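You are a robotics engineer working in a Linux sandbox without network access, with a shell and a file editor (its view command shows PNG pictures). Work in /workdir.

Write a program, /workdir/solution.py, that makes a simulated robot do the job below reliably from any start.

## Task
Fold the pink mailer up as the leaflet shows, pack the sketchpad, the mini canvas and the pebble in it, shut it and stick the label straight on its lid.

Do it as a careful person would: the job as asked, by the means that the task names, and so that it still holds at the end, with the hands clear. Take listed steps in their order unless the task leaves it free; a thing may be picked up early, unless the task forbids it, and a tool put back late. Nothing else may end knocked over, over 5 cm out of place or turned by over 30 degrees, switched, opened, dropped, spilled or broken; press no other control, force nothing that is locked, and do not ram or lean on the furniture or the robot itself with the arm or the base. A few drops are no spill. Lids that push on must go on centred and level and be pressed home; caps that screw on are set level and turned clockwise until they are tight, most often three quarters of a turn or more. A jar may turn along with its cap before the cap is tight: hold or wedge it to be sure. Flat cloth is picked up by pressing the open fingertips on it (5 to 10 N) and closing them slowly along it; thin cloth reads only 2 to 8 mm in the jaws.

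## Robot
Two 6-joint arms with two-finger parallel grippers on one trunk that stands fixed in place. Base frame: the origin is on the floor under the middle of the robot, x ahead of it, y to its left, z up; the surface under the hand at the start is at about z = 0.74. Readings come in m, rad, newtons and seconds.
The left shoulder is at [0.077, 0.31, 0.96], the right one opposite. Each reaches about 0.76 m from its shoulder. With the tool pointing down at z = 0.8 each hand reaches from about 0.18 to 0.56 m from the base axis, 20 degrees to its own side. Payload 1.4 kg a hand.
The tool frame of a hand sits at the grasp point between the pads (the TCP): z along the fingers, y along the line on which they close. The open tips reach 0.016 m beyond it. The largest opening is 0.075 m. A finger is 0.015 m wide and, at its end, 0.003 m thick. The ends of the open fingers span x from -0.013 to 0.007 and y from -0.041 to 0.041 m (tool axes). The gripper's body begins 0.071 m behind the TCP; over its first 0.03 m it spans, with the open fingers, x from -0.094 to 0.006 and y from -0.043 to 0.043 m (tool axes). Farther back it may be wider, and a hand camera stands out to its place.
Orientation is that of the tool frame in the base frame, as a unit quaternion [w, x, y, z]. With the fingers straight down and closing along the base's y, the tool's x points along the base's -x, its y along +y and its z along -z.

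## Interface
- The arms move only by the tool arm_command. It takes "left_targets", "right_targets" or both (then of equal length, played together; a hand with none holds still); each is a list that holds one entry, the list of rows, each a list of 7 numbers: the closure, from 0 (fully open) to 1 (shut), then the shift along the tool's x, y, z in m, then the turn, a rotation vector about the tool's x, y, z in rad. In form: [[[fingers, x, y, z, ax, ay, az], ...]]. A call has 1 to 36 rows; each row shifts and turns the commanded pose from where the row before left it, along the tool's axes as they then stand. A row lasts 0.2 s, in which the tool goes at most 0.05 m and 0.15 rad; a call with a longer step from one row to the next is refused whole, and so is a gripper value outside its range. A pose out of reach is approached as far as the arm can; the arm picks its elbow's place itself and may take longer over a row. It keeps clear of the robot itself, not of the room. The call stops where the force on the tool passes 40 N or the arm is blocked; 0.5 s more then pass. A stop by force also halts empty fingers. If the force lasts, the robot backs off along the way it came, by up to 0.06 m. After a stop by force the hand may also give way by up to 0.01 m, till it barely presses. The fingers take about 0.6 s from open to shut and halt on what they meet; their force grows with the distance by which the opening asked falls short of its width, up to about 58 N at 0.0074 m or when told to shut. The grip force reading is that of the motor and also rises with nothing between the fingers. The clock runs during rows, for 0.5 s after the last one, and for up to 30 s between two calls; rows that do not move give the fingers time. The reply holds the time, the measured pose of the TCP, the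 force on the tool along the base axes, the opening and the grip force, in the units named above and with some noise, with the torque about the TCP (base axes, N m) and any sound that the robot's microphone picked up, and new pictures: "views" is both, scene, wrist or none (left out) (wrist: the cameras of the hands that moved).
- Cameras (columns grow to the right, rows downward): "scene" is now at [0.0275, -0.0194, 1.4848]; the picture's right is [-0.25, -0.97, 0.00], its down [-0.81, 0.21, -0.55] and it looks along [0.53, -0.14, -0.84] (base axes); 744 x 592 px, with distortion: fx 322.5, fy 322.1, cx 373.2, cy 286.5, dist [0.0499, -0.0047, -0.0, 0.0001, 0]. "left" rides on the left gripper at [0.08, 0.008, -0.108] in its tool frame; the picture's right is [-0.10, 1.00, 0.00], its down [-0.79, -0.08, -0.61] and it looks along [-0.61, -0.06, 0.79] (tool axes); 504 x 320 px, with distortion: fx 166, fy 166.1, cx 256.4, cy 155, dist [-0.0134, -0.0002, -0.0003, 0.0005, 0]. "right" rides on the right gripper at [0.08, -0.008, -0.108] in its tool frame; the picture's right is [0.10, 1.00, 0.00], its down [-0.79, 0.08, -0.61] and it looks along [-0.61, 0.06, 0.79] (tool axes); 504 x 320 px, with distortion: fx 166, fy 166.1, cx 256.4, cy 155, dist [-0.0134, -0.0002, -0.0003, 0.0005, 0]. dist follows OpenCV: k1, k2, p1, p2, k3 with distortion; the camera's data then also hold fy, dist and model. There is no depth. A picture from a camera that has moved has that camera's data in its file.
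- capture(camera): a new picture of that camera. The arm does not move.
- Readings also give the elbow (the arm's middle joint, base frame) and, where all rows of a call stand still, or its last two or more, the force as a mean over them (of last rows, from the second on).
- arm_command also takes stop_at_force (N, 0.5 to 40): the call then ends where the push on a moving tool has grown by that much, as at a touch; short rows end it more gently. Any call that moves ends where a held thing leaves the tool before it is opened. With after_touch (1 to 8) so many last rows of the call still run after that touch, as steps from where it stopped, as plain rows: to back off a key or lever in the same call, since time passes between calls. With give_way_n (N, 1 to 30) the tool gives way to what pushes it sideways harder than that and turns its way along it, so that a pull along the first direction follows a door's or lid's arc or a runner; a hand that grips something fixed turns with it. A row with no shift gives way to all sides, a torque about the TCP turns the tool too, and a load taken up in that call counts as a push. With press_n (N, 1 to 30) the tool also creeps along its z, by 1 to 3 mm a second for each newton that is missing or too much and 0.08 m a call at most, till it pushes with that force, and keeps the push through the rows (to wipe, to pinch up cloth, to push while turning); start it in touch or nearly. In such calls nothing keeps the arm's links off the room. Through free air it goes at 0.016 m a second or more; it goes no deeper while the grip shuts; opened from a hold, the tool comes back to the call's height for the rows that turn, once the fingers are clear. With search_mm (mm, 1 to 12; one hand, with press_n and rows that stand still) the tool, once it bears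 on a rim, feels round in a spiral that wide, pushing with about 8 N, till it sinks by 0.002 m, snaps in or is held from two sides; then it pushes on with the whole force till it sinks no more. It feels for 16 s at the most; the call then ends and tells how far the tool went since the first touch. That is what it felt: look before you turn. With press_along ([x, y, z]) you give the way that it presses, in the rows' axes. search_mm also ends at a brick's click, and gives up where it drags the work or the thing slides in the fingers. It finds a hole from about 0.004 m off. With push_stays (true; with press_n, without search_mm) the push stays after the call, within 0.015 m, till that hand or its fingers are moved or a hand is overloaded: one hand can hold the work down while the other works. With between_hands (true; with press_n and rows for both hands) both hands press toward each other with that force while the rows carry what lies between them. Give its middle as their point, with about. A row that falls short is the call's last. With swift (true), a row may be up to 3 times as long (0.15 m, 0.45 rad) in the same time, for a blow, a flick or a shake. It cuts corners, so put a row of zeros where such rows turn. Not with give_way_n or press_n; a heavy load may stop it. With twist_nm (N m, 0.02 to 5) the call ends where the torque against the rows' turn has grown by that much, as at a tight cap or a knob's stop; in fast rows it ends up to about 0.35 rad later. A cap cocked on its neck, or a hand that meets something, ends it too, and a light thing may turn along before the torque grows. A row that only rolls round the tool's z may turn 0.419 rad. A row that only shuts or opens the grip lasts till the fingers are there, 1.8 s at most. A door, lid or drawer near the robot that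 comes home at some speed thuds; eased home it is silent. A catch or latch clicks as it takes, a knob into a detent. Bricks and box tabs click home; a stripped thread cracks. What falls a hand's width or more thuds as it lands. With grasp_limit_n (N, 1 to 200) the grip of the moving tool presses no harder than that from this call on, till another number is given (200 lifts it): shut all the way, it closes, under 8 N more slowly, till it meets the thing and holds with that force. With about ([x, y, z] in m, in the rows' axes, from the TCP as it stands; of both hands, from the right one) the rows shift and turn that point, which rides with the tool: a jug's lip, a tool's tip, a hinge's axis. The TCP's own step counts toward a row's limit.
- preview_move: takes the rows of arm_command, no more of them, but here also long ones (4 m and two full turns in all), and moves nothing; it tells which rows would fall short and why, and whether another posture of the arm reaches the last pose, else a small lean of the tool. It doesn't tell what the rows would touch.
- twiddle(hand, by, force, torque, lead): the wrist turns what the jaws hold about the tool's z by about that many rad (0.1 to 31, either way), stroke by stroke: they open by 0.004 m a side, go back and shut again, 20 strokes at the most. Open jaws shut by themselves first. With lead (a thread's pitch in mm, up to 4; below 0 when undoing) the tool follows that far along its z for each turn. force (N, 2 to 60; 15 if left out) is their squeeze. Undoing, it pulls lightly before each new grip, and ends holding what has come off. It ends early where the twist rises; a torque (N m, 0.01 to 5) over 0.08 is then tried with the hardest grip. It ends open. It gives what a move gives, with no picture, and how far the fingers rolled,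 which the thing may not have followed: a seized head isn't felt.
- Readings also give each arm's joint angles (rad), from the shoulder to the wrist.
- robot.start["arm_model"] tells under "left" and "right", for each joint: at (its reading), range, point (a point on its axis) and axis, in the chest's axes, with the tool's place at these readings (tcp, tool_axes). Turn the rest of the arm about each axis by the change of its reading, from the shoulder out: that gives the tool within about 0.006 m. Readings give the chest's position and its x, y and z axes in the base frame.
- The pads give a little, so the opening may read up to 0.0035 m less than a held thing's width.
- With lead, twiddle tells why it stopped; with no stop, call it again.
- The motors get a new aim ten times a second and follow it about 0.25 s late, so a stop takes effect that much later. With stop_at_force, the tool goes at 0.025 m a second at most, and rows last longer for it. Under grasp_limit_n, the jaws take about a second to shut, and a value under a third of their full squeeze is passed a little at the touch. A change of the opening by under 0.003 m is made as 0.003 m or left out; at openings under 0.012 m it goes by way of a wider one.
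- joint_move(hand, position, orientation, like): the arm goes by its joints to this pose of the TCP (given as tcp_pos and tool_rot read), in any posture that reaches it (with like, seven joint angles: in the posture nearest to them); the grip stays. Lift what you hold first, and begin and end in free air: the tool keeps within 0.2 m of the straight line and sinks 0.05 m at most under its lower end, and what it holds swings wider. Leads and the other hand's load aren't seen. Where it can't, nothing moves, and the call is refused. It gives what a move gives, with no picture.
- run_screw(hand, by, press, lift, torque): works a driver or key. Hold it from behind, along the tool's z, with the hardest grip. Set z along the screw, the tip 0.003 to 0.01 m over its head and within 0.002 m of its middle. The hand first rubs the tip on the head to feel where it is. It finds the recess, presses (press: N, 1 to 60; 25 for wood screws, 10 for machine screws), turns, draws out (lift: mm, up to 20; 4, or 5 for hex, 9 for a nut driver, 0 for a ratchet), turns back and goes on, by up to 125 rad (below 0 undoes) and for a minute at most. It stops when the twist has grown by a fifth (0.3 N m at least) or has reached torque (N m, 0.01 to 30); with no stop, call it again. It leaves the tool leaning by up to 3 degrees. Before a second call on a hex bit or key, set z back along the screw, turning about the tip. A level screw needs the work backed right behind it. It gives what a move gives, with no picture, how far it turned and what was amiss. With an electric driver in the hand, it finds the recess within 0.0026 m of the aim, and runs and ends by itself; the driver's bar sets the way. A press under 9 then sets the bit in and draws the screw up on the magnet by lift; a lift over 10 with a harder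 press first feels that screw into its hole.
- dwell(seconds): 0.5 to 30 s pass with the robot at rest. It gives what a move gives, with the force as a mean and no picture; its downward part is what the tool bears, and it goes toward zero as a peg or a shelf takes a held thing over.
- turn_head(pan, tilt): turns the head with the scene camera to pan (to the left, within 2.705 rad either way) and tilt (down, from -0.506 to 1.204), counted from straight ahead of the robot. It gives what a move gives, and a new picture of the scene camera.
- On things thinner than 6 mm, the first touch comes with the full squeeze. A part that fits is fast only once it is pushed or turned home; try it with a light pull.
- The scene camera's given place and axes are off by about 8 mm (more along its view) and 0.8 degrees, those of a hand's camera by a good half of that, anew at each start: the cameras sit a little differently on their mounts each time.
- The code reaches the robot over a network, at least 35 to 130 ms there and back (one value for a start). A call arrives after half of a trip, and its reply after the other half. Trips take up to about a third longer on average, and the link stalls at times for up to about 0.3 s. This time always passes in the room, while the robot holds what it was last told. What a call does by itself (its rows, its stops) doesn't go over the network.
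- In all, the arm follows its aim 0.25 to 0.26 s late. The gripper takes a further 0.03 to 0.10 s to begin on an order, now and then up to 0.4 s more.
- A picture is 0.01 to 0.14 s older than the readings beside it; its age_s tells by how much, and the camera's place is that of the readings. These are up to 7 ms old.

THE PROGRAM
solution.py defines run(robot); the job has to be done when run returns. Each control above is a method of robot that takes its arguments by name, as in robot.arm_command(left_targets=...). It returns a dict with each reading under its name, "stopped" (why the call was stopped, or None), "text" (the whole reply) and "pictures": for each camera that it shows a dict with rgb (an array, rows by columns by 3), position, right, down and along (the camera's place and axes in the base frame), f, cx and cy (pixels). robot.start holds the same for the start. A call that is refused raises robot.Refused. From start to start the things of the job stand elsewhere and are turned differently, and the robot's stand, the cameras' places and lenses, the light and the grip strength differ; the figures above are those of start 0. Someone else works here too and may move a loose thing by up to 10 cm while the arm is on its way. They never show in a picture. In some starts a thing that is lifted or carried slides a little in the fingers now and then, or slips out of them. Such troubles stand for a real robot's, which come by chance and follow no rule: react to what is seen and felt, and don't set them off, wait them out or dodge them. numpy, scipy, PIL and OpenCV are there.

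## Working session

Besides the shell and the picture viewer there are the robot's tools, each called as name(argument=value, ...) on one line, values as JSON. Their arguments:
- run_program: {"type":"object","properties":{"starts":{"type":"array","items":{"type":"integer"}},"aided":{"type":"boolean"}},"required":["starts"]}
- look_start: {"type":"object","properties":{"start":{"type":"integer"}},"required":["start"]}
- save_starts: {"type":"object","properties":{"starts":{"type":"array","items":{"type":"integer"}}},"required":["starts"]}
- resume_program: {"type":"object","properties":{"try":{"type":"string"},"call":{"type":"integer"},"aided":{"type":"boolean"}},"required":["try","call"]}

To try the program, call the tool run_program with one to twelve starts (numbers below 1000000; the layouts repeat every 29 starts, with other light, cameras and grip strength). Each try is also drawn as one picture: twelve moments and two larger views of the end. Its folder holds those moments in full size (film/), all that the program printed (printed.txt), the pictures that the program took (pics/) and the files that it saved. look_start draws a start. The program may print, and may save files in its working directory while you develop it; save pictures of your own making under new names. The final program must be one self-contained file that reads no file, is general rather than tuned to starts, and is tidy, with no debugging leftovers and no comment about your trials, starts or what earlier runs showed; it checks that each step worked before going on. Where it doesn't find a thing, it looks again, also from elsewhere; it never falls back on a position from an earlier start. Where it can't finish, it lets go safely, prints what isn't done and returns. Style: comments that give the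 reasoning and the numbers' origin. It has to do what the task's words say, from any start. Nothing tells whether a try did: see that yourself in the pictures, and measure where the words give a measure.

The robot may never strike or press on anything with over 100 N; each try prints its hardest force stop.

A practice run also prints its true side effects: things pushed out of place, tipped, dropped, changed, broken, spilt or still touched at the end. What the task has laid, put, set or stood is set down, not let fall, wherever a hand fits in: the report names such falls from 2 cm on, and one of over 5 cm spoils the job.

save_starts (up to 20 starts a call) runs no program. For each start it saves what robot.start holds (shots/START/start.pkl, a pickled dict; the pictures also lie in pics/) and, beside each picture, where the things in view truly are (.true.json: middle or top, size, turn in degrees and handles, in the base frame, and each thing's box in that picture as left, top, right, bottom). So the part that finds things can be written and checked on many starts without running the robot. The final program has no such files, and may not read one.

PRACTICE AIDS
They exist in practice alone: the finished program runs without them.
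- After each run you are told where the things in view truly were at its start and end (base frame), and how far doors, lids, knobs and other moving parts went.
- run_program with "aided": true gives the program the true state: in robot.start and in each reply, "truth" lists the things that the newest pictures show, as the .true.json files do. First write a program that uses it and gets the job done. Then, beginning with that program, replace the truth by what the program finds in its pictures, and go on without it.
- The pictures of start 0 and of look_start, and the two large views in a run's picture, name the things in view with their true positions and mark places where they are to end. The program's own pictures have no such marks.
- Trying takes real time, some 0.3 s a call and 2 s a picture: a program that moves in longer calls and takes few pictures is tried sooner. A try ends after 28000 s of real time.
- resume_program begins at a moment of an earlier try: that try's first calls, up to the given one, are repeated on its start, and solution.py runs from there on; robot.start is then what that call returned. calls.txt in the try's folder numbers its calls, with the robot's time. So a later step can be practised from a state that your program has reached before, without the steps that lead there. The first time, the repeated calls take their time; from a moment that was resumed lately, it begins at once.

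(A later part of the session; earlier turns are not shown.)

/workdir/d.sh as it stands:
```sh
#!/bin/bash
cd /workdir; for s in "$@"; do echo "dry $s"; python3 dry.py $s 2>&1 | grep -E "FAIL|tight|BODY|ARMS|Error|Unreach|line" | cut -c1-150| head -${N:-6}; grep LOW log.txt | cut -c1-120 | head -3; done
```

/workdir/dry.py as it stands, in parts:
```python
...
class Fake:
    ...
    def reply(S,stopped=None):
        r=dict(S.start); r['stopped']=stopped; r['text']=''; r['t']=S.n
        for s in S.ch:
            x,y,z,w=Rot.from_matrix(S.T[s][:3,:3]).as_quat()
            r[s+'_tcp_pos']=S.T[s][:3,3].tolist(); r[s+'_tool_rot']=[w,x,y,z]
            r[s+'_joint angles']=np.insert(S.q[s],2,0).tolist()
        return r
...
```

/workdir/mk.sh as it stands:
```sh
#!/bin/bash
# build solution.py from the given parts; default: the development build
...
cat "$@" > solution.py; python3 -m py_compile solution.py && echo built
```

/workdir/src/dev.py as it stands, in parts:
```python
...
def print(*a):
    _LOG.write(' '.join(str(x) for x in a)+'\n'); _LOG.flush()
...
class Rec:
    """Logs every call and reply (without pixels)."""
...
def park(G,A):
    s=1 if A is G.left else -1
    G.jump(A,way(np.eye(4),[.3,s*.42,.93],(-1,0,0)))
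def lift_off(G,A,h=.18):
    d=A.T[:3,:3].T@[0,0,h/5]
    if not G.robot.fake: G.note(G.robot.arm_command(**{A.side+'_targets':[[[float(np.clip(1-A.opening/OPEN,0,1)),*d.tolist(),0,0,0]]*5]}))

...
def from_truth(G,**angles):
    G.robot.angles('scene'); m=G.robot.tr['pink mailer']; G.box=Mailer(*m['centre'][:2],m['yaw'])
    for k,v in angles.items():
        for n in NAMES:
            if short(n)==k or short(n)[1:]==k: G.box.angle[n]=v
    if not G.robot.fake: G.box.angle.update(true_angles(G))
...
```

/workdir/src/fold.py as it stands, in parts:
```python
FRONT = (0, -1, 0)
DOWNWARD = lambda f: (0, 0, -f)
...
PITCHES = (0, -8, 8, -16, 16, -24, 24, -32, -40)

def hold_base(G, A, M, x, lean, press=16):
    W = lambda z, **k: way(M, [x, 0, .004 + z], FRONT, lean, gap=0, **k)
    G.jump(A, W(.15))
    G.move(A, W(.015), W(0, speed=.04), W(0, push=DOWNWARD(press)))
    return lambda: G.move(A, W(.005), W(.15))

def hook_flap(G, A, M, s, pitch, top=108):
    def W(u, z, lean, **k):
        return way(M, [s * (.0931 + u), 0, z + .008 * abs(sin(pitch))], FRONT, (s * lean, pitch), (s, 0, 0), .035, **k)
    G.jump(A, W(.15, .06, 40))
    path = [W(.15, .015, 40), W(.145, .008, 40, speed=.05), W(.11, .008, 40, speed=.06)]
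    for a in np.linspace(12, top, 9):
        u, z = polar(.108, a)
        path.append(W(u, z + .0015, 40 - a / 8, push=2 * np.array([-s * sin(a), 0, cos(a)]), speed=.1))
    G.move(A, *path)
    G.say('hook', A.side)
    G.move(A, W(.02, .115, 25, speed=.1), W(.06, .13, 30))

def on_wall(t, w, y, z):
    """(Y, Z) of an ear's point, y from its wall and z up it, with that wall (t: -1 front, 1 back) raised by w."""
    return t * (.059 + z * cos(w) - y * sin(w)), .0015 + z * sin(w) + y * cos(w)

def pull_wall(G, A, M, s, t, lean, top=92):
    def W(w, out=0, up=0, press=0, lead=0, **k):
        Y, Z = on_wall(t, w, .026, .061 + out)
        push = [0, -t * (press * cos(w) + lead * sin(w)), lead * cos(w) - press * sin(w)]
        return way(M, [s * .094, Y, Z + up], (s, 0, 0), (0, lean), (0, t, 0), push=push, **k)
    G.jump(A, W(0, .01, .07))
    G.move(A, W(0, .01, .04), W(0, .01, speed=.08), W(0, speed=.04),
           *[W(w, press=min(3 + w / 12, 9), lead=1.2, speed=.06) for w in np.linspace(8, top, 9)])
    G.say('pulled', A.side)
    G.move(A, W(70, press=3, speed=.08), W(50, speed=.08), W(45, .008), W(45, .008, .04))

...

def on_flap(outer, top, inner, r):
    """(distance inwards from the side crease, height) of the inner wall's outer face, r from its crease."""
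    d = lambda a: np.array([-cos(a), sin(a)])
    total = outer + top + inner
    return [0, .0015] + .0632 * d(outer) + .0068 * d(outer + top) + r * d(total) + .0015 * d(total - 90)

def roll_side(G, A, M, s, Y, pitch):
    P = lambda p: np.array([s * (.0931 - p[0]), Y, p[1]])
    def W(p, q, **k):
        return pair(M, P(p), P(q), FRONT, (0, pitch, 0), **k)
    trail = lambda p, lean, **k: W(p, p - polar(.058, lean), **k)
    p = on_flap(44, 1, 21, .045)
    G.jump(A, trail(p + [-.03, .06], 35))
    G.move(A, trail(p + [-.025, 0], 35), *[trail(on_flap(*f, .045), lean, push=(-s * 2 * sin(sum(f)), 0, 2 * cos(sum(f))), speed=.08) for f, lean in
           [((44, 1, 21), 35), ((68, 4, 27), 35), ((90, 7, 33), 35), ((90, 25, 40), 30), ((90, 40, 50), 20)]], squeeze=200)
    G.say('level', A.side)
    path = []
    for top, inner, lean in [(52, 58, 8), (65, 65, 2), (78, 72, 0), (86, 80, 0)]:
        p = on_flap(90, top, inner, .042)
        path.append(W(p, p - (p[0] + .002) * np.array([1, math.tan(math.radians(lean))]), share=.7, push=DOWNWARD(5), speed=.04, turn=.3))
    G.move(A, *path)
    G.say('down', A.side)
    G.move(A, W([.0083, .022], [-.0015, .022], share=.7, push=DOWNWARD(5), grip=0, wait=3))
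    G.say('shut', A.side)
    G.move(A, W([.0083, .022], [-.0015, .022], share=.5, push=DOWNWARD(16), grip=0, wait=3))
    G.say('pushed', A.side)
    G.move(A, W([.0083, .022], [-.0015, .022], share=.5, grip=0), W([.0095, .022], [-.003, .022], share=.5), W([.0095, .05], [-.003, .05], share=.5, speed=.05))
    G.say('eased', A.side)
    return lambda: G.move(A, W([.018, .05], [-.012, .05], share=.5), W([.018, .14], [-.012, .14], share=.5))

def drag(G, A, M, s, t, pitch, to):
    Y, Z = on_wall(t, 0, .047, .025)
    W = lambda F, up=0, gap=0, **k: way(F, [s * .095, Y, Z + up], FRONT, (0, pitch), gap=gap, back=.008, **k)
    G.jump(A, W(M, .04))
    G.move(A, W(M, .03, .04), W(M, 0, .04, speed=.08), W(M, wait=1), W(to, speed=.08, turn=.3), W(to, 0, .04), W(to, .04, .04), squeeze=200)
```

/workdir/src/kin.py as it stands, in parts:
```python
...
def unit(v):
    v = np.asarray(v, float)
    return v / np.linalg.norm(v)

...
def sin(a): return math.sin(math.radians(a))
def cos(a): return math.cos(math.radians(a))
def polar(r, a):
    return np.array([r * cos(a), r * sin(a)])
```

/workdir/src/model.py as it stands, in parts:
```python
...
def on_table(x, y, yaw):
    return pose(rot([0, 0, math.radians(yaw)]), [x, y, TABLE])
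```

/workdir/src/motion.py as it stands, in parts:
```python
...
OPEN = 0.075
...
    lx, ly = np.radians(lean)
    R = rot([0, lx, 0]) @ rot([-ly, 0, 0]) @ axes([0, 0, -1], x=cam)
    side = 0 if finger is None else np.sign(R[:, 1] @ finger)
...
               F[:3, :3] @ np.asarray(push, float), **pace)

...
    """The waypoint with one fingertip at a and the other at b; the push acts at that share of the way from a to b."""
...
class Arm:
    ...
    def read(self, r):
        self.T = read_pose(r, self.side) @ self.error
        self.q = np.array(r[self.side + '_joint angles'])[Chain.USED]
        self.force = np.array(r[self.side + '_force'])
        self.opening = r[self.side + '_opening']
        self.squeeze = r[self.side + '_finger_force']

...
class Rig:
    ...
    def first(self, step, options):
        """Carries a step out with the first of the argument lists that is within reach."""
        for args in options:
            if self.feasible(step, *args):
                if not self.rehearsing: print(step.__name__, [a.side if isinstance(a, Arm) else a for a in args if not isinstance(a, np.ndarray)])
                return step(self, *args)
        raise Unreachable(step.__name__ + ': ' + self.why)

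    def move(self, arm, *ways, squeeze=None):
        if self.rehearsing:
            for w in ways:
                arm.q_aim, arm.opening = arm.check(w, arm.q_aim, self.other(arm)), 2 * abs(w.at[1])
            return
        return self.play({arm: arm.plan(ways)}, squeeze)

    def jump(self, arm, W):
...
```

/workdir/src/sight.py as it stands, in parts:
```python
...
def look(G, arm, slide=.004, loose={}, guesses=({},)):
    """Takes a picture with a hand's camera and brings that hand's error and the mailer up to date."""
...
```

```bash
cd /workdir; python3 - <<'E'
s=open('src/fold.py').read()
a=s.index('def hold_base'); b=s.index('def hook_flap')
s=s[:a]+'''def hold_base(G, A, x, lean, press=16):
    W = lambda z, gap=0, **k: way(G.box.frame, [x, 0, .004 + z], FRONT, lean, gap=gap, **k)
    G.jump(A, W(.15))
    G.move(A, W(.015), W(0, speed=.04), W(0, push=DOWNWARD(press)))
    return lambda: G.move(A, W(.005), W(.15))

'''+s[b:]
a=s.index('def pull_wall'); b=s.index('def on_flap')
s=s[:a]+'''WALL = {-1: 'front', 1: 'back'}

def ear(t, s):
    return WALL[t] + ' ear', s

def pull_wall(G, A, s, t, lean, top=92):
    box = G.box
    def W(w, out=0, up=0, press=0, lead=0, **k):
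        Y, Z = on_wall(t, w, .026, .061 + out)
        X = .092 + .028 * cos(box.angle[ear(t, s)]) * (1 - max(0, w - 60) / 50)
        push = [0, -t * (press * cos(w) + lead * sin(w)), lead * cos(w) - press * sin(w)]
        return way(box.frame, [s * X, Y, Z + up], (s, 0, 0), (0, lean), (0, t, 0), push=push, **k)
    G.jump(A, W(0, .01, .09))
    G.move(A, W(0, .01, .055, wait=1))
    look(G, A, loose={ear(t, s): 6})
    G.move(A, W(0, .01, .04), W(0, .01, speed=.08), W(0, speed=.04))
    G.move(A, *[W(w, press=min(3 + w / 12, 9), lead=1.2, speed=.06) for w in np.linspace(8, top, 9)])
    G.say('pulled', A.side)
    G.move(A, W(70, press=3, speed=.08), W(50, speed=.08), W(45, .008), W(45, .008, .04))
    look(G, A, loose={WALL[t]: 8, ear(t, s): 6}, guesses=[{WALL[t]: w} for w in (45, 25, 5)])

def capture(G, A, s, tilt):
    box = G.box
    if G.rehearsing or G.robot.fake: box.angle.update(front=45, back=45)
    def P(t, w, y):
        X = .091 + y * cos(box.angle[ear(t, s)]) * (1 - max(0, w - 55) / 50)
        return np.r_[s * X, on_wall(t, w, y, .061 - (y - .032) * .675)]
    W = lambda a, b, **k: pair(box.frame, a, b, (s, 0, 0), (s * tilt, 0, 0), **k)
    ahead = OPEN * np.r_[0, polar(1, 22)]
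    V = lambda w, up=0, **k: W(P(-1, w, .044) + [0, 0, up], P(-1, w, .044) + ahead + [0, 0, up], **k)
    G.jump(A, V(box.angle['front'], .06))
    G.move(A, V(box.angle['front'], .03, wait=1))
    look(G, A, loose={'front': 4, 'back': 4, ear(-1, s): 5, ear(1, s): 5})
    w0 = box.angle['front']
    G.move(A, V(w0, .012), V(w0, speed=.04), V(w0, push=DOWNWARD(5)),
           *[V(w, push=DOWNWARD(9), speed=.06) for w in np.linspace(w0, 90, 5)[1:]], squeeze=200)
    G.say('front', A.side)
    path, a, w0 = [], P(-1, 90, .044), box.angle['back']
    for w in np.linspace(w0, 90, 6):
        b = P(1, w, .049)
        path.append(W(a, a + unit(b - a) * min(OPEN, np.linalg.norm(b - a)), share=.45, push=DOWNWARD(14 if w == w0 else 18), speed=.03, turn=.3))
    G.move(A, *path)
    G.say('both', A.side)
    if not G.rehearsing: box.angle.update({'front': 88, 'back': 88, ear(-1, s): 86, ear(1, s): 86, ear(-1, -s): 86, ear(1, -s): 86})
    return lambda: G.move(A, W(a, b), W(a + [0, 0, .06], b + [0, 0, .06]))

'''+s[b:]
s=s.replace("def roll_side(G, A, M, s, Y, pitch):","def roll_side(G, A, s, Y, pitch):").replace("return pair(M, P(p), P(q)","return pair(G.box.frame, P(p), P(q)")
s=s.replace("    G.jump(A, trail(p + [-.03, .06], 35))\n","    G.jump(A, trail(p + [-.03, .08], 35))\n    G.move(A, trail(p + [-.03, .055], 35, wait=1), squeeze=200)\n    look(G, A, loose={'front': 6, 'back': 6, ('outer', s): 4, ('inner', s): 4})\n")
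a=s.index('def drag(')
s=s[:a]+'''def drag(G, A, s, t, pitch, to):
    box = G.box
    Y, Z = on_wall(t, 0, .045, .025)
    W = lambda F, up=0, gap=0, **k: way(F, [s * .095, Y, Z + up], FRONT, (0, pitch), gap=gap, back=.008, **k)
    G.jump(A, W(box.frame, .08))
    G.move(A, W(box.frame, .06, .05, wait=1))
    look(G, A, .01)
    M, goal = box.frame, on_table(*to)
    G.move(A, W(M, .03, .04), W(M, 0, .04, speed=.08), W(M, wait=1), W(goal, speed=.08, turn=.3), W(goal, 0, .04), W(goal, .06, .04, wait=1), squeeze=200)
    if not G.rehearsing: box.place[:] = to
    look(G, A, .008)
'''
open('src/fold.py','w').write(s)
s=open('src/motion.py').read()
s=s.replace("[a.side if isinstance(a, Arm) else a for a in args if not isinstance(a, np.ndarray)]","[a.side if isinstance(a, Arm) else a for a in args]")
open('src/motion.py','w').write(s)
E
cat > exp.py <<'E'
def run(robot):
    robot=Rec(robot); G=Rig(robot); L,R=G.arms
    lift_off(G,L); park(G,L); park(G,R); from_truth(G,fe=78,be=78,o=44,i=20,t=1)
    G.first(drag,[(R,1,1,p,(.415,-.135,-80)) for p in PITCHES]); park(G,R)
    let=G.first(hold_base,[(L,.015,(-35,p)) for p in PITCHES])
    G.first(pull_wall,[(R,1,1,p) for p in (0,-6,-12)])
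    if G.box.angle['back']<30 and not robot.fake: return
    G.first(pull_wall,[(R,1,-1,p) for p in (-12,-6)])
    if G.box.angle['front']<30 and not robot.fake: return
    let(); park(G,L)
    let=G.first(capture,[(R,1,p) for p in (0,10,-10,20)]); G.say('','scene')
    let2=G.first(roll_side,[(L,-1,-.012,p) for p in (-18,-25,-32)]); G.say('','scene')
    let2(); G.say('off','left'); 
    print('real',time.time()-_T0, G.reply['t'])
E
./mk.sh; MAILER=.426,-.137,-70 ./d.sh 7; grep -v '^ \.' log.txt | grep -v m= | cut -c1-100
```

```text
built
dry 7
28 l tcp [ 0.377 -0.044  0.766] q [0.84 0.94 1.31 0.78 1.83 0.99] wrist [ 0.37 -0.04  1.01]  ARMS 0.008
31 l tcp [ 0.388 -0.049  0.813] q [0.84 0.85 1.27 0.84 1.84 0.99] wrist [ 0.37 -0.04  1.06]  ARMS 0.003
32 l tcp [ 0.383 -0.052  0.903] q [0.84 0.77 1.04 1.14 1.83 1.  ] wrist [ 0.36 -0.04  1.15]  ARMS 0.004
drag ['right', 1, 1, -8, (0.415, -0.135, -80)]
hold_base ['left', 0.015, (-35, 0)]
pull_wall ['right', 1, 1, 0]
pull_wall ['right', 1, -1, -12]
capture ['right', 1, 0]
roll_side ['left', -1, -0.012, -18]
real 0.6875743865966797 32
```

resume_program(try="028_start7", call=122, aided=true)

```text
start 7: the program ran to its end; ended at 296 s after 20 calls; force stops 0; side effects: mailer is still touched; picture: runs/032_start7/film.png
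truly, at the start (base frame, m): pink mailer middle [0.429, -0.146, 0.741], turned -77.0 degrees; sketchpad middle [0.447, 0.382, 0.754], turned -40.0 degrees; pink mailer inside top [0.433, -0.145, 0.743], turned -77.0 degrees; mini canvas middle [0.537, 0.363, 0.754], turned -124.0 degrees; pebble middle [0.487, 0.3, 0.755], turned 52.0 degrees; label middle [0.614, 0.251, 0.821], turned -128.0 degrees; pink mailer left front ear middle [0.316, -0.053, 0.741], turned to -0.0 degrees (shut 90.0, open 0.0); pink mailer left wall top middle [0.394, 0.01, 0.741], turned to 0.0 degrees (shut 90.0, open 0.0); pink mailer left inner wall middle [0.386, 0.043, 0.741], turned to 0.0 degrees (shut 90.0, open 0.0); pink mailer left outer wall middle [0.401, -0.024, 0.741], turned to -0.0 degrees (shut 90.0, open 0.0); pink mailer front wall middle [0.341, -0.166, 0.741], turned to 0.0 degrees (shut 90.0, open 0.0); pink mailer left back ear middle [0.49, -0.013, 0.741], turned to 0.0 degrees (shut 90.0, open 0.0); pink mailer back wall middle [0.518, -0.126, 0.741], turned to -0.0 degrees (shut 90.0, open 0.0); pink mailer right front ear middle [0.368, -0.279, 0.741], turned to -0.0 degrees (shut 90.0, open 0.0); pink mailer left lid wing middle [0.581, -0.003, 0.741], turned to 0.0 degrees (shut 90.0, open 0.0); pink mailer right outer wall middle [0.457, -0.268, 0.741], turned to -0.0 degrees (shut 90.0, open 0.0)
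truly, at the end (base frame, m): pink mailer middle [0.415, -0.137, 0.741], turned -79.0 degrees; sketchpad middle [0.447, 0.382, 0.754], turned -40.0 degrees; pink mailer inside top [0.419, -0.136, 0.743], turned -79.0 degrees; mini canvas middle [0.537, 0.363, 0.754], turned -124.0 degrees; label middle [0.614, 0.251, 0.821], turned -128.0 degrees; pink mailer back wall middle [0.504, -0.12, 0.742], turned to 0.4 degrees (shut 90.0, open 0.0); pink mailer right inner wall middle [0.445, -0.293, 0.816], turned to 18.9 degrees (shut 90.0, open 0.0); pink mailer front wall middle [0.326, -0.154, 0.741], turned to 0.0 degrees (shut 90.0, open 0.0); pink mailer right back ear middle [0.52, -0.214, 0.767], turned to 77.4 degrees (shut 90.0, open 0.0); pink mailer right wall top middle [0.442, -0.277, 0.786], turned to 0.9 degrees (shut 90.0, open 0.0); pink mailer left outer wall middle [0.393, -0.022, 0.762], turned to 40.6 degrees (shut 90.0, open 0.0); pink mailer right outer wall middle [0.437, -0.252, 0.763], turned to 42.4 degrees (shut 90.0, open 0.0); pink mailer left back ear middle [0.485, -0.027, 0.767], turned to 78.9 degrees (shut 90.0, open 0.0); pink mailer left front ear middle [0.309, -0.06, 0.767], turned to 76.9 degrees (shut 90.0, open 0.0); pink mailer right front ear middle [0.345, -0.247, 0.767], turned to 79.7 degrees (shut 90.0, open 0.0); pink mailer left wall top middle [0.388, 0.004, 0.785], turned to 0.9 degrees (shut 90.0, open 0.0)
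truly, parts that move: pink mailer left front ear turns from 90 (shut) to 0 (open) degrees: -0 at the start, -0 to 77.4 on the way, 76.9 at the end; pink mailer left wall top turns from 90 (shut) to 0 (open) degrees: 0 at the start, 0 to 1.3 on the way, 0.9 at the end; pink mailer left inner wall turns from 90 (shut) to 0 (open) degrees: 0 at the start, 0 to 21.3 on the way, 20.9 at the end; pink mailer left outer wall turns from 90 (shut) to 0 (open) degrees: -0 at the start, -0 to 44.1 on the way, 40.6 at the end; pink mailer front wall turns from 90 (shut) to 0 (open) degrees: 0 at the start, 0 to 0.1 on the way, 0 at the end; pink mailer left back ear turns from 90 (shut) to 0 (open) degrees: 0 at the start, 0 to 79.3 on the way, 78.9 at the end; pink mailer back wall turns from 90 (shut) to 0 (open) degrees: -0 at the start, -0 to 0.4 on the way, 0.4 at the end; pink mailer right front ear turns from 90 (shut) to 0 (open) degrees: -0 at the start, -0 to 80.3 on the way, 79.7 at the end
```

```bash
cd /workdir; cut -c1-130 $(ls -d runs/* | tail -1)/log.txt
```

```text
 .2 l [-552 67 191] e [0 -1 1] [-1 -0 0] F [1 1 2] g0.0/43  
 .3 r [244 -203 191] e [2 3 1] [0 -0 0] F [-0 -0 -0] g34.8/0  
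drag ['right', 1, 1, -8, (0.415, -0.135, -80)]
 .5 r [94 85 123] e [-1 0 4] [1 -0 0] F [0 -3 -0] g34.8/0  
 .6 r [96 83 104] e [1 -1 -2] [-0 0 -0] F [-0 1 0] g49.8/0  
look7 r  232/48 dm[-1 1 -1] E[-0 -0 0][-1 -0 -1] 
 .8 r [97 78 106] e [1 1 -0] [-0 0 0] F [-0 0 -0] g40.1/0  
look9 r  234/42 dm[-1 1 -2] E[0 -0 1][-1 -0 -1] 
 .10 r [251 -175 189] e [1 2 -1] [0 -0 -0] F [0 1 1] g40.1/0  
hold_base ['left', 0.015, (-35, 0)]
 .11 l [16 -4 159] e [2 -3 5] [1 -1 -1] F [-2 0 -0] g0.0/43  
 .12 l [11 -4 3] e [-3 -2 -1] [-0 1 -0] F [-1 -1 18] g0.0/43  
pull_wall ['right', 1, 1, 0]
 .13 r [97 90 120] e [-2 2 3] [1 -0 0] F [-1 -1 -0] g40.1/0  
 .14 r [99 124 81] e [-1 -1 -2] [-0 0 -0] F [1 1 2] g74.5/0  
look15 r  283/62 dm[0 -2 -2] E[-1 -0 1][0 -1 -0] Rbe=79(80)
 .16 r [103 117 24] e [0 0 -3] [-0 -0 0] F [-0 2 -0] g74.5/0  
 .17 r [95 10 45] e [-2 -23 -16] [-5 1 -1] F [-0 2 5] g74.5/0  
pulled LBE=79 LFE=77 LOW=41 RBE=77 RFE=80 RIW=19 ROW=42 RWT=1 m=[415 -137 741]/-79.0/0
 .19 r [100 92 108] e [1 -0 -0] [-0 -0 0] F [-0 -0 -1] g74.5/0  
look20 r  275/87 dm[1 -3 -1] E[-1 -1 1][0 -1 -1] back=-0(0) Rbe=77(77)
```

```bash
cd /workdir
python3 - <<'E'
s=open('src/fold.py').read()
a=s.index('def pull_wall'); b=s.index('def capture')
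s=s[:a]+'''def rest_after(bend):
    return max(0, .68 * (bend - 23))

def raise_wall(G, A, s, t, first, last, top=94):
    box = G.box
    def W(w, pitch, up=0, gap=0, X=.0905, **k):
        Y, Z = on_wall(t, w, .036, .036)
        return way(box.frame, [s * X, Y - up * sin(-pitch), Z + up * cos(pitch)], FRONT, (0, pitch), gap=gap, **k)
    G.jump(A, W(0, first, .09, X=.095))
    G.move(A, W(0, first, .06, .045, X=.095, wait=1), squeeze=200)
    look(G, A, loose={WALL[t]: 4, ear(t, s): 6})
    w, bend = box.angle[WALL[t]], 0
    G.move(A, W(w, first, .035, .045, X=.095))
    while bend < top:
        bend = min(top, w + abs(last - first))
        V = lambda a, w=w, **k: W(a, first - t * (a - w), **k)
        w0, w = w, rest_after(bend)
        G.move(A, V(w0, gap=.025, X=.094, speed=.08), V(w0, wait=1),
               *[V(a, push=DOWNWARD(6), turn=.5) for a in np.linspace(w0, bend, 5)[1:]])
        G.say('stroke', A.side)
        G.move(A, *[V(a, push=DOWNWARD(3)) for a in np.linspace(bend, w + 2, 3)[1:]], V(w), V(w, gap=.025, X=.094))
    G.move(A, V(w, gap=.045, X=.095, up=.06, wait=1))
    if not G.rehearsing: box.angle[WALL[t]] = w
    look(G, A, loose={WALL[t]: 8, ear(t, s): 6}, guesses=[{WALL[t]: w} for w in (45, 25, 5)])

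'''+s[b:]
s=s.replace("X = .091 + y * cos(box.angle[ear(t, s)]) * (1 - max(0, w - 55) / 50)","X = .091 + y * cos(box.angle[ear(t, s)]) * np.clip((72 - w) / 25, 0, 1)")
open('src/fold.py','w').write(s)
E
cat > exp.py <<'E'
def run(robot):
    robot=Rec(robot); G=Rig(robot); L,R=G.arms
    lift_off(G,L); park(G,L); park(G,R); from_truth(G,fe=78,be=78,o=44,i=20,t=1)
    G.first(drag,[(R,1,1,p,(.415,-.135,-80)) for p in PITCHES])
    G.first(raise_wall,[(R,1,-1,p,25) for p in (-35,-30,-25,-20,-15)]); park(G,R)
    if G.box.angle['front']<30 and not robot.fake: return
    let=G.first(hold_base,[(L,-.02,(-25,p)) for p in PITCHES])
    G.first(raise_wall,[(R,1,1,p,-42) for p in (25,20,15,10,5,0,-5)])
    if G.box.angle['back']<30 and not robot.fake: return
    let(); park(G,L)
    let=G.first(capture,[(R,1,p) for p in (0,10,-10,20)]); G.say('','scene')
    let2=G.first(roll_side,[(L,-1,-.012,p) for p in (-18,-25,-32)]); G.say('','scene')
    let2(); G.say('off','left'); 
    print('real',time.time()-_T0, G.reply['t'])
E
./mk.sh; MAILER=.426,-.137,-70 ./d.sh 7; grep -v '^ \.' log.txt | grep -v m= | cut -c1-100
```

```text
built
dry 7
Still running in the background as job /tmp/bash_jobs.1000/f3a0ccf5d25c (pid 4867).
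```

```bash
kill -- -$(cat /tmp/bash_jobs.1000/f3a0ccf5d25c/pid) 2>/dev/null; cd /workdir; ls; cat mk.sh d.sh; wc -l src/*.py
```

```text
__pycache__
an1.py
an2.py
an3.py
an4.py
coll.pkl
d.sh
dry.py
exp.py
exp_030.py
fits.pkl
gen_prev.py
lab.py
log.txt
m1.png
m2.png
mk.sh
montage.py
pics
prev.pkl
prev_data.py
rec.pkl
runs
shots
solution.py
src
start0
t1.py
t2.py
t3.py
trace.pkl
vis.py
#!/bin/bash
# build solution.py from the given parts; default: the development build
cd /workdir; if [ $# = 0 ]; then set -- src/kin.py src/motion.py src/model.py src/sight.py src/dev.py src/fold.py exp.py; fi
cat "$@" > solution.py; python3 -m py_compile solution.py && echo built
#!/bin/bash
cd /workdir; for s in "$@"; do echo "dry $s"; python3 dry.py $s 2>&1 | grep -E "FAIL|tight|BODY|ARMS|Error|Unreach|line" | cut -c1-150| head -${N:-6}; grep LOW log.txt | cut -c1-120 | head -3; done
   77 src/dev.py
   37 src/exp_fold.py
  174 src/fold.py
   74 src/kin.py
   66 src/model.py
  222 src/motion.py
  209 src/sight.py
  859 total
```

```bash
cd /workdir; cat src/kin.py src/motion.py
```

```text
import collections
import math
import numpy as np
import cv2
from scipy.spatial.transform import Rotation as Rot

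def unit(v):
    v = np.asarray(v, float)
    return v / np.linalg.norm(v)

def rot(v):
    return cv2.Rodrigues(np.asarray(v, float))[0]

def rotvec(R):
    return Rot.from_matrix(R).as_rotvec()

def pose(R=None, p=(0, 0, 0)):
    T = np.eye(4)
    if R is not None:
        T[:3, :3] = R
    T[:3, 3] = p
    return T

def inv(T):
    return pose(T[:3, :3].T, -T[:3, :3].T @ T[:3, 3])

def apply(T, P):
    return np.asarray(P, float) @ T[:3, :3].T + T[:3, 3]

def axes(z, x=None, y=None):
    z = unit(z)
    if x is not None:
        x = unit(np.asarray(x, float) - z * np.dot(x, z)); y = np.cross(z, x)
    else:
        y = unit(np.asarray(y, float) - z * np.dot(y, z)); x = np.cross(y, z)
    return np.column_stack([x, y, z])

class Chain:
    USED = [0, 1, 3, 4, 5, 6]
    def __init__(self, m, chest):
        self.at = np.array(m['at'])[self.USED]
        self.lim = np.array(m['range'])[self.USED]
        self.pt = apply(chest, np.array(m['point'])[self.USED])
        self.ax = np.array(m['axis'])[self.USED] @ chest[:3, :3].T
        self.ax /= np.linalg.norm(self.ax, axis=1)[:, None]
        A = np.array(m['tool_axes']).T
        self.T0 = chest @ pose(axes(A[:, 2], x=A[:, 0]), m['tcp'])
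    def fk(self, q, full=False):
        T = np.eye(4); pts = []; axs = []
        for a, p, d in zip(self.ax, self.pt, q - self.at):
            pts.append(T[:3, :3] @ p + T[:3, 3]); axs.append(T[:3, :3] @ a)
            R = rot(a * d)
            T = T @ pose(R, p - R @ p)
        T = T @ self.T0
        return (T, np.array(pts), np.array(axs)) if full else T
    def jac(self, q):
        T, pts, axs = self.fk(q, True)
        return T, np.vstack([np.cross(axs, T[:3, 3] - pts).T, axs.T])
    def ik(self, G, q, n=40):
        q = np.array(q, float)
        W = np.array([1, 1, 1, .2, .2, .2])
        for _ in range(n):
            T, J = self.jac(q)
            e = np.r_[G[:3, 3] - T[:3, 3], cv2.Rodrigues(G[:3, :3] @ T[:3, :3].T)[0].ravel()] * W
            if np.linalg.norm(e) < 2e-5: break
            J = J * W[:, None]
            d = J.T @ np.linalg.solve(J @ J.T + (1e-5 + .05 * e @ e) * np.eye(6), e)
            q = np.clip(q + d * min(1, .5 / np.abs(d).max()), self.lim[:, 0], self.lim[:, 1])
        return q, np.linalg.norm(e)

def sin(a): return math.sin(math.radians(a))
def cos(a): return math.cos(math.radians(a))
def polar(r, a):
    return np.array([r * cos(a), r * sin(a)])

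class Unreachable(Exception):
    pass

STIFF = np.array([80., 80., 80., 10., 10., 10.])
DEAD = np.array([.004, .011, .009, .005, .007, .006])
OPEN = 0.075
TIP = np.array([.001, 0, .016])
HAND = np.array([[-.044, 0, -.166], [-.044, 0, -.125], [-.044, 0, -.085], [.08, 0, -.108], [-.022, 0, -.04], [-.003, 0, 0]])
BALLS = np.array([.06, .05, .04, .063, .047, .044, .047, .05, .022, .03, .006])

def read_pose(r, side):
    w, x, y, z = r[side + '_tool_rot']
    return pose(Rot.from_quat([x, y, z, w]).as_matrix(), r[side + '_tcp_pos'])

def between(A, B, u):
    return pose(A[:3, :3] @ rot(u * rotvec(A[:3, :3].T @ B[:3, :3])), A[:3, 3] + u * (B[:3, 3] - A[:3, 3]))

def steps(A, B, shift, turn):
    return max(1, math.ceil(np.linalg.norm(B[:3, 3] - A[:3, 3]) / shift - 1e-6),
               math.ceil(np.linalg.norm(rotvec(A[:3, :3].T @ B[:3, :3])) / turn - 1e-6))

class Way:
    """A waypoint: the pose of one point of the hand, the jaws' opening and the force wanted there."""
    def __init__(self, tip, at, grip, push=(0, 0, 0), speed=0.2, turn=0.65, wait=0):
        self.tip, self.at, self.grip = tip, np.asarray(at, float), grip
        self.push, self.speed, self.turn, self.wait = np.asarray(push, float), speed, turn, wait

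    @property
    def tcp(self):
        return self.tip @ pose(p=-self.at)

def way(F, tip, cam, lean=(0, 0), finger=None, gap=OPEN, grip=None, push=(0, 0, 0), back=0, **pace):
    lx, ly = np.radians(lean)
    R = rot([0, lx, 0]) @ rot([-ly, 0, 0]) @ axes([0, 0, -1], x=cam)
    side = 0 if finger is None else np.sign(R[:, 1] @ finger)
    return Way(F @ pose(R, tip), TIP + [0, side * gap / 2, -back], gap if grip is None else grip,
               F[:3, :3] @ np.asarray(push, float), **pace)

def pair(F, a, b, cam, lean, share=0, grip=None, push=(0, 0, 0), **pace):
    """The waypoint with one fingertip at a and the other at b; the push acts at that share of the way from a to b."""
    a, b = np.asarray(a, float), np.asarray(b, float)
    gap, line = np.linalg.norm(b - a), unit(b - a)
    R = axes(np.cross(line, cam) * -np.sign(np.cross(line, cam)[2]), x=np.cross(np.cross(line, cam), line))
    R = R @ rot([0, -np.radians(np.dot(lean, unit(np.r_[R[:2, 0], 0]))), 0])
    return Way(F @ pose(R, a + share * (b - a)), TIP + [0, (share - .5) * gap * np.sign(R[:, 1] @ line), 0],
               gap if grip is None else grip, F[:3, :3] @ np.asarray(push, float), **pace)

class Arm:
    def __init__(self, side, start):
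        self.side = side
        self.chain = Chain(start['arm_model'][side], pose(np.array(start['chest axes']).T, start['chest position']))
        self.error, self.slack = np.eye(4), np.array([.006] * 3 + [.05] * 3)
        self.mount, self.offsets = mount_of(start, side), []
        self.read(start)
        self.rebase(self.T, self.q, self.opening)

    def read(self, r):
        self.T = read_pose(r, self.side) @ self.error
        self.q = np.array(r[self.side + '_joint angles'])[Chain.USED]
        self.force = np.array(r[self.side + '_force'])
        self.opening = r[self.side + '_opening']
        self.squeeze = r[self.side + '_finger_force']

    def rebase(self, T, q, grip):
        self.cmd, self.q_aim, self.lead = T.copy(), q.copy(), np.zeros(6)
        self.aim = Way(T @ pose(p=TIP), TIP, grip)

    def correct(self, change):
        """The hand has been seen to lie off by this much (tool axes) from where it was thought to be."""
        self.error, self.chain.T0 = self.error @ change, self.chain.T0 @ change
        self.T, self.cmd = self.T @ change, self.cmd @ change
        self.aim.tip = self.aim.tcp @ change @ pose(p=self.aim.at)

    def solve(self, T, q):
        q, miss = self.chain.ik(T, q)
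        if miss > 5e-4:
            raise Unreachable('%s hand: %s' % (self.side, np.round(T[:3, 3], 3)))
        return q

    def posture(self, T):
        """Joint angles for T with the elbow up and the wrist unflipped."""
        q = self.chain.at
        for u in (.33, .67):
            q, _ = self.chain.ik(between(self.chain.T0, T, u), q, 6)
        return self.solve(T, q)

    def balls(self, q):
        """Centres of the balls (radii BALLS) that stand for forearm, wrist, gripper and camera."""
        T, p, _ = self.chain.fk(q, True)
        return np.vstack([p[2], (2 * p[2] + p[3]) / 3, (p[2] + 2 * p[3]) / 3, p[3], p[4], apply(T, HAND)])

    def body_gap(self, q):
        P = self.balls(q)[3:]
        P[:, 1] = -abs(P[:, 1])
        shelf = np.linalg.norm(np.maximum(0, np.maximum([-1, -.461, .847] - P, P - [.201, .461, .86])), axis=1)
        return (shelf - [.063, .047, .044, .047, .009, -.002, .018, -.01]).min()

    def give(self, q, at, push):
        """How far the joints yield (rad) when the tool point at pushes with push."""
        T, J = self.chain.jac(q)
        return (np.cross(J[3:].T, T[:3, :3] @ at) + J[:3].T) @ push / STIFF

    def check(self, w, q, other):
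        q = self.solve(w.tcp, q)
        qc = q + self.give(q, w.at, w.push)
        if min((qc - self.chain.lim[:, 0]).min(), (self.chain.lim[:, 1] - qc).min()) < .04:
            raise Unreachable('joint limit')
        if self.body_gap(qc) < .008:
            raise Unreachable('trunk')
        apart = np.linalg.norm(self.balls(q)[:, None] - other.balls(other.q_aim)[None], axis=2)
        if (apart - BALLS[:, None] - BALLS).min() < .005:
            raise Unreachable('other arm')
        return q

    def plan(self, ways):
        """-> list of (opening, commanded pose), and the state at the end."""
        out, q, last, A, grip = [], self.q_aim, self.cmd, self.aim, self.aim.grip
        lead = np.clip(self.lead + 2 * (q - self.q), -DEAD, DEAD)
        for B in ways:
            n = max(min(steps(T, B.tip, B.speed * .2, B.turn * .2) for T in (A.tip, A.tcp @ pose(p=B.at))),
                    math.ceil(abs(B.grip - A.grip) / .03), math.ceil(np.linalg.norm(B.push - A.push) / 8))
            for u in np.arange(1, n + 1) / n:
                T = between(A.tip, B.tip, u) @ pose(p=-(A.at + u * (B.at - A.at)))
                q1 = self.solve(T, q)
                lead = np.clip(lead + 3 * (q1 - q), -DEAD, DEAD)
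                q = q1
                give = self.give(q, A.at + u * (B.at - A.at), A.push + u * (B.push - A.push))
                qc = np.clip(q + lead + give, self.chain.lim[:, 0] + .01, self.chain.lim[:, 1] - .01)
                C = self.chain.fk(qc) @ inv(self.chain.fk(q)) @ T
                g = A.grip + u * (B.grip - A.grip)
                if u == 1 or min(abs(g - grip), abs(g - B.grip)) >= .004:
                    grip = g
                m = steps(last, C, .048, .145)
                out += [(grip, between(last, C, (k + 1) / m)) for k in range(m)]
                last = C
            out += [out[-1]] * B.wait
            A = B
        return out, (A, q, lead)

class Rig:
    def __init__(self, robot):
        self.robot = robot
        self.reply = robot.start
        self.rehearsing = False
        self.left, self.right = Arm('left', robot.start), Arm('right', robot.start)
        self.arms = (self.left, self.right)

    def note(self, r):
        self.reply = r
        for a in self.arms:
            a.read(r)
        return r

    def play(self, plans, squeeze=None):
        n = max(len(p[0]) for p in plans.values())
        for i in range(0, n, 36):
            kw = {'grasp_limit_n': squeeze} if squeeze else {}
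            for a, (seq, _) in plans.items():
                rows = []
                for k in range(i, min(n, i + 36)):
                    g, C = seq[min(k, len(seq) - 1)]
                    D = a.error @ inv(a.cmd) @ C @ inv(a.error)
                    rows.append([float(np.clip(1 - g / OPEN, 0, 1))] + D[:3, 3].tolist() + rotvec(D[:3, :3]).tolist())
                    a.cmd = C
                kw[a.side + '_targets'] = [rows]
            r = self.note(self.robot.arm_command(**kw))
            if r['stopped'] or 'out of reach' in r['text']:
                for a in plans:
                    a.rebase(a.T, a.q, plans[a][1][0].grip); trace(self, a)
                if 'left the tool' in (r['stopped'] or ''):
                    print('SLIP'); return r
                raise Unreachable(r['stopped'] or r['text'][r['text'].index('out of reach'):][:160])
        for a, (_, state) in plans.items():
            a.aim, a.q_aim, a.lead = state
            trace(self, a)
        return r

    def other(self, arm):
        return self.left if arm is self.right else self.right

    def feasible(self, step, *args):
        """Goes through a step without moving, and tells whether all its waypoints are within reach."""
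        saved = [(a.q_aim, a.opening) for a in self.arms], self.rehearsing
        self.rehearsing = True
        try:
            step(self, *args)
            return True
        except Unreachable as e:
            self.why = str(e)
            return False
        finally:
            for a, state in zip(self.arms, saved[0]):
                a.q_aim, a.opening = state
            self.rehearsing = saved[1]

    def first(self, step, options):
        """Carries a step out with the first of the argument lists that is within reach."""
        for args in options:
            if self.feasible(step, *args):
                if not self.rehearsing: print(step.__name__, [a.side if isinstance(a, Arm) else a for a in args])
                return step(self, *args)
        raise Unreachable(step.__name__ + ': ' + self.why)

    def move(self, arm, *ways, squeeze=None):
        if self.rehearsing:
            for w in ways:
                arm.q_aim, arm.opening = arm.check(w, arm.q_aim, self.other(arm)), 2 * abs(w.at[1])
            return
        return self.play({arm: arm.plan(ways)}, squeeze)

    def jump(self, arm, W):
        T = W.tcp
        if self.rehearsing:
            arm.q_aim = arm.check(W, arm.posture(T), self.other(arm))
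            return
        q, told = arm.posture(T), T @ inv(arm.error)
        x, y, z, w = Rot.from_matrix(told[:3, :3]).as_quat()
        self.note(self.robot.joint_move(hand=arm.side, position=told[:3, 3].tolist(), orientation=[w, x, y, z],
                                        like=np.insert(q, 2, 0).tolist()))
        arm.rebase(T, q, arm.aim.grip)
        trace(self, arm)
```

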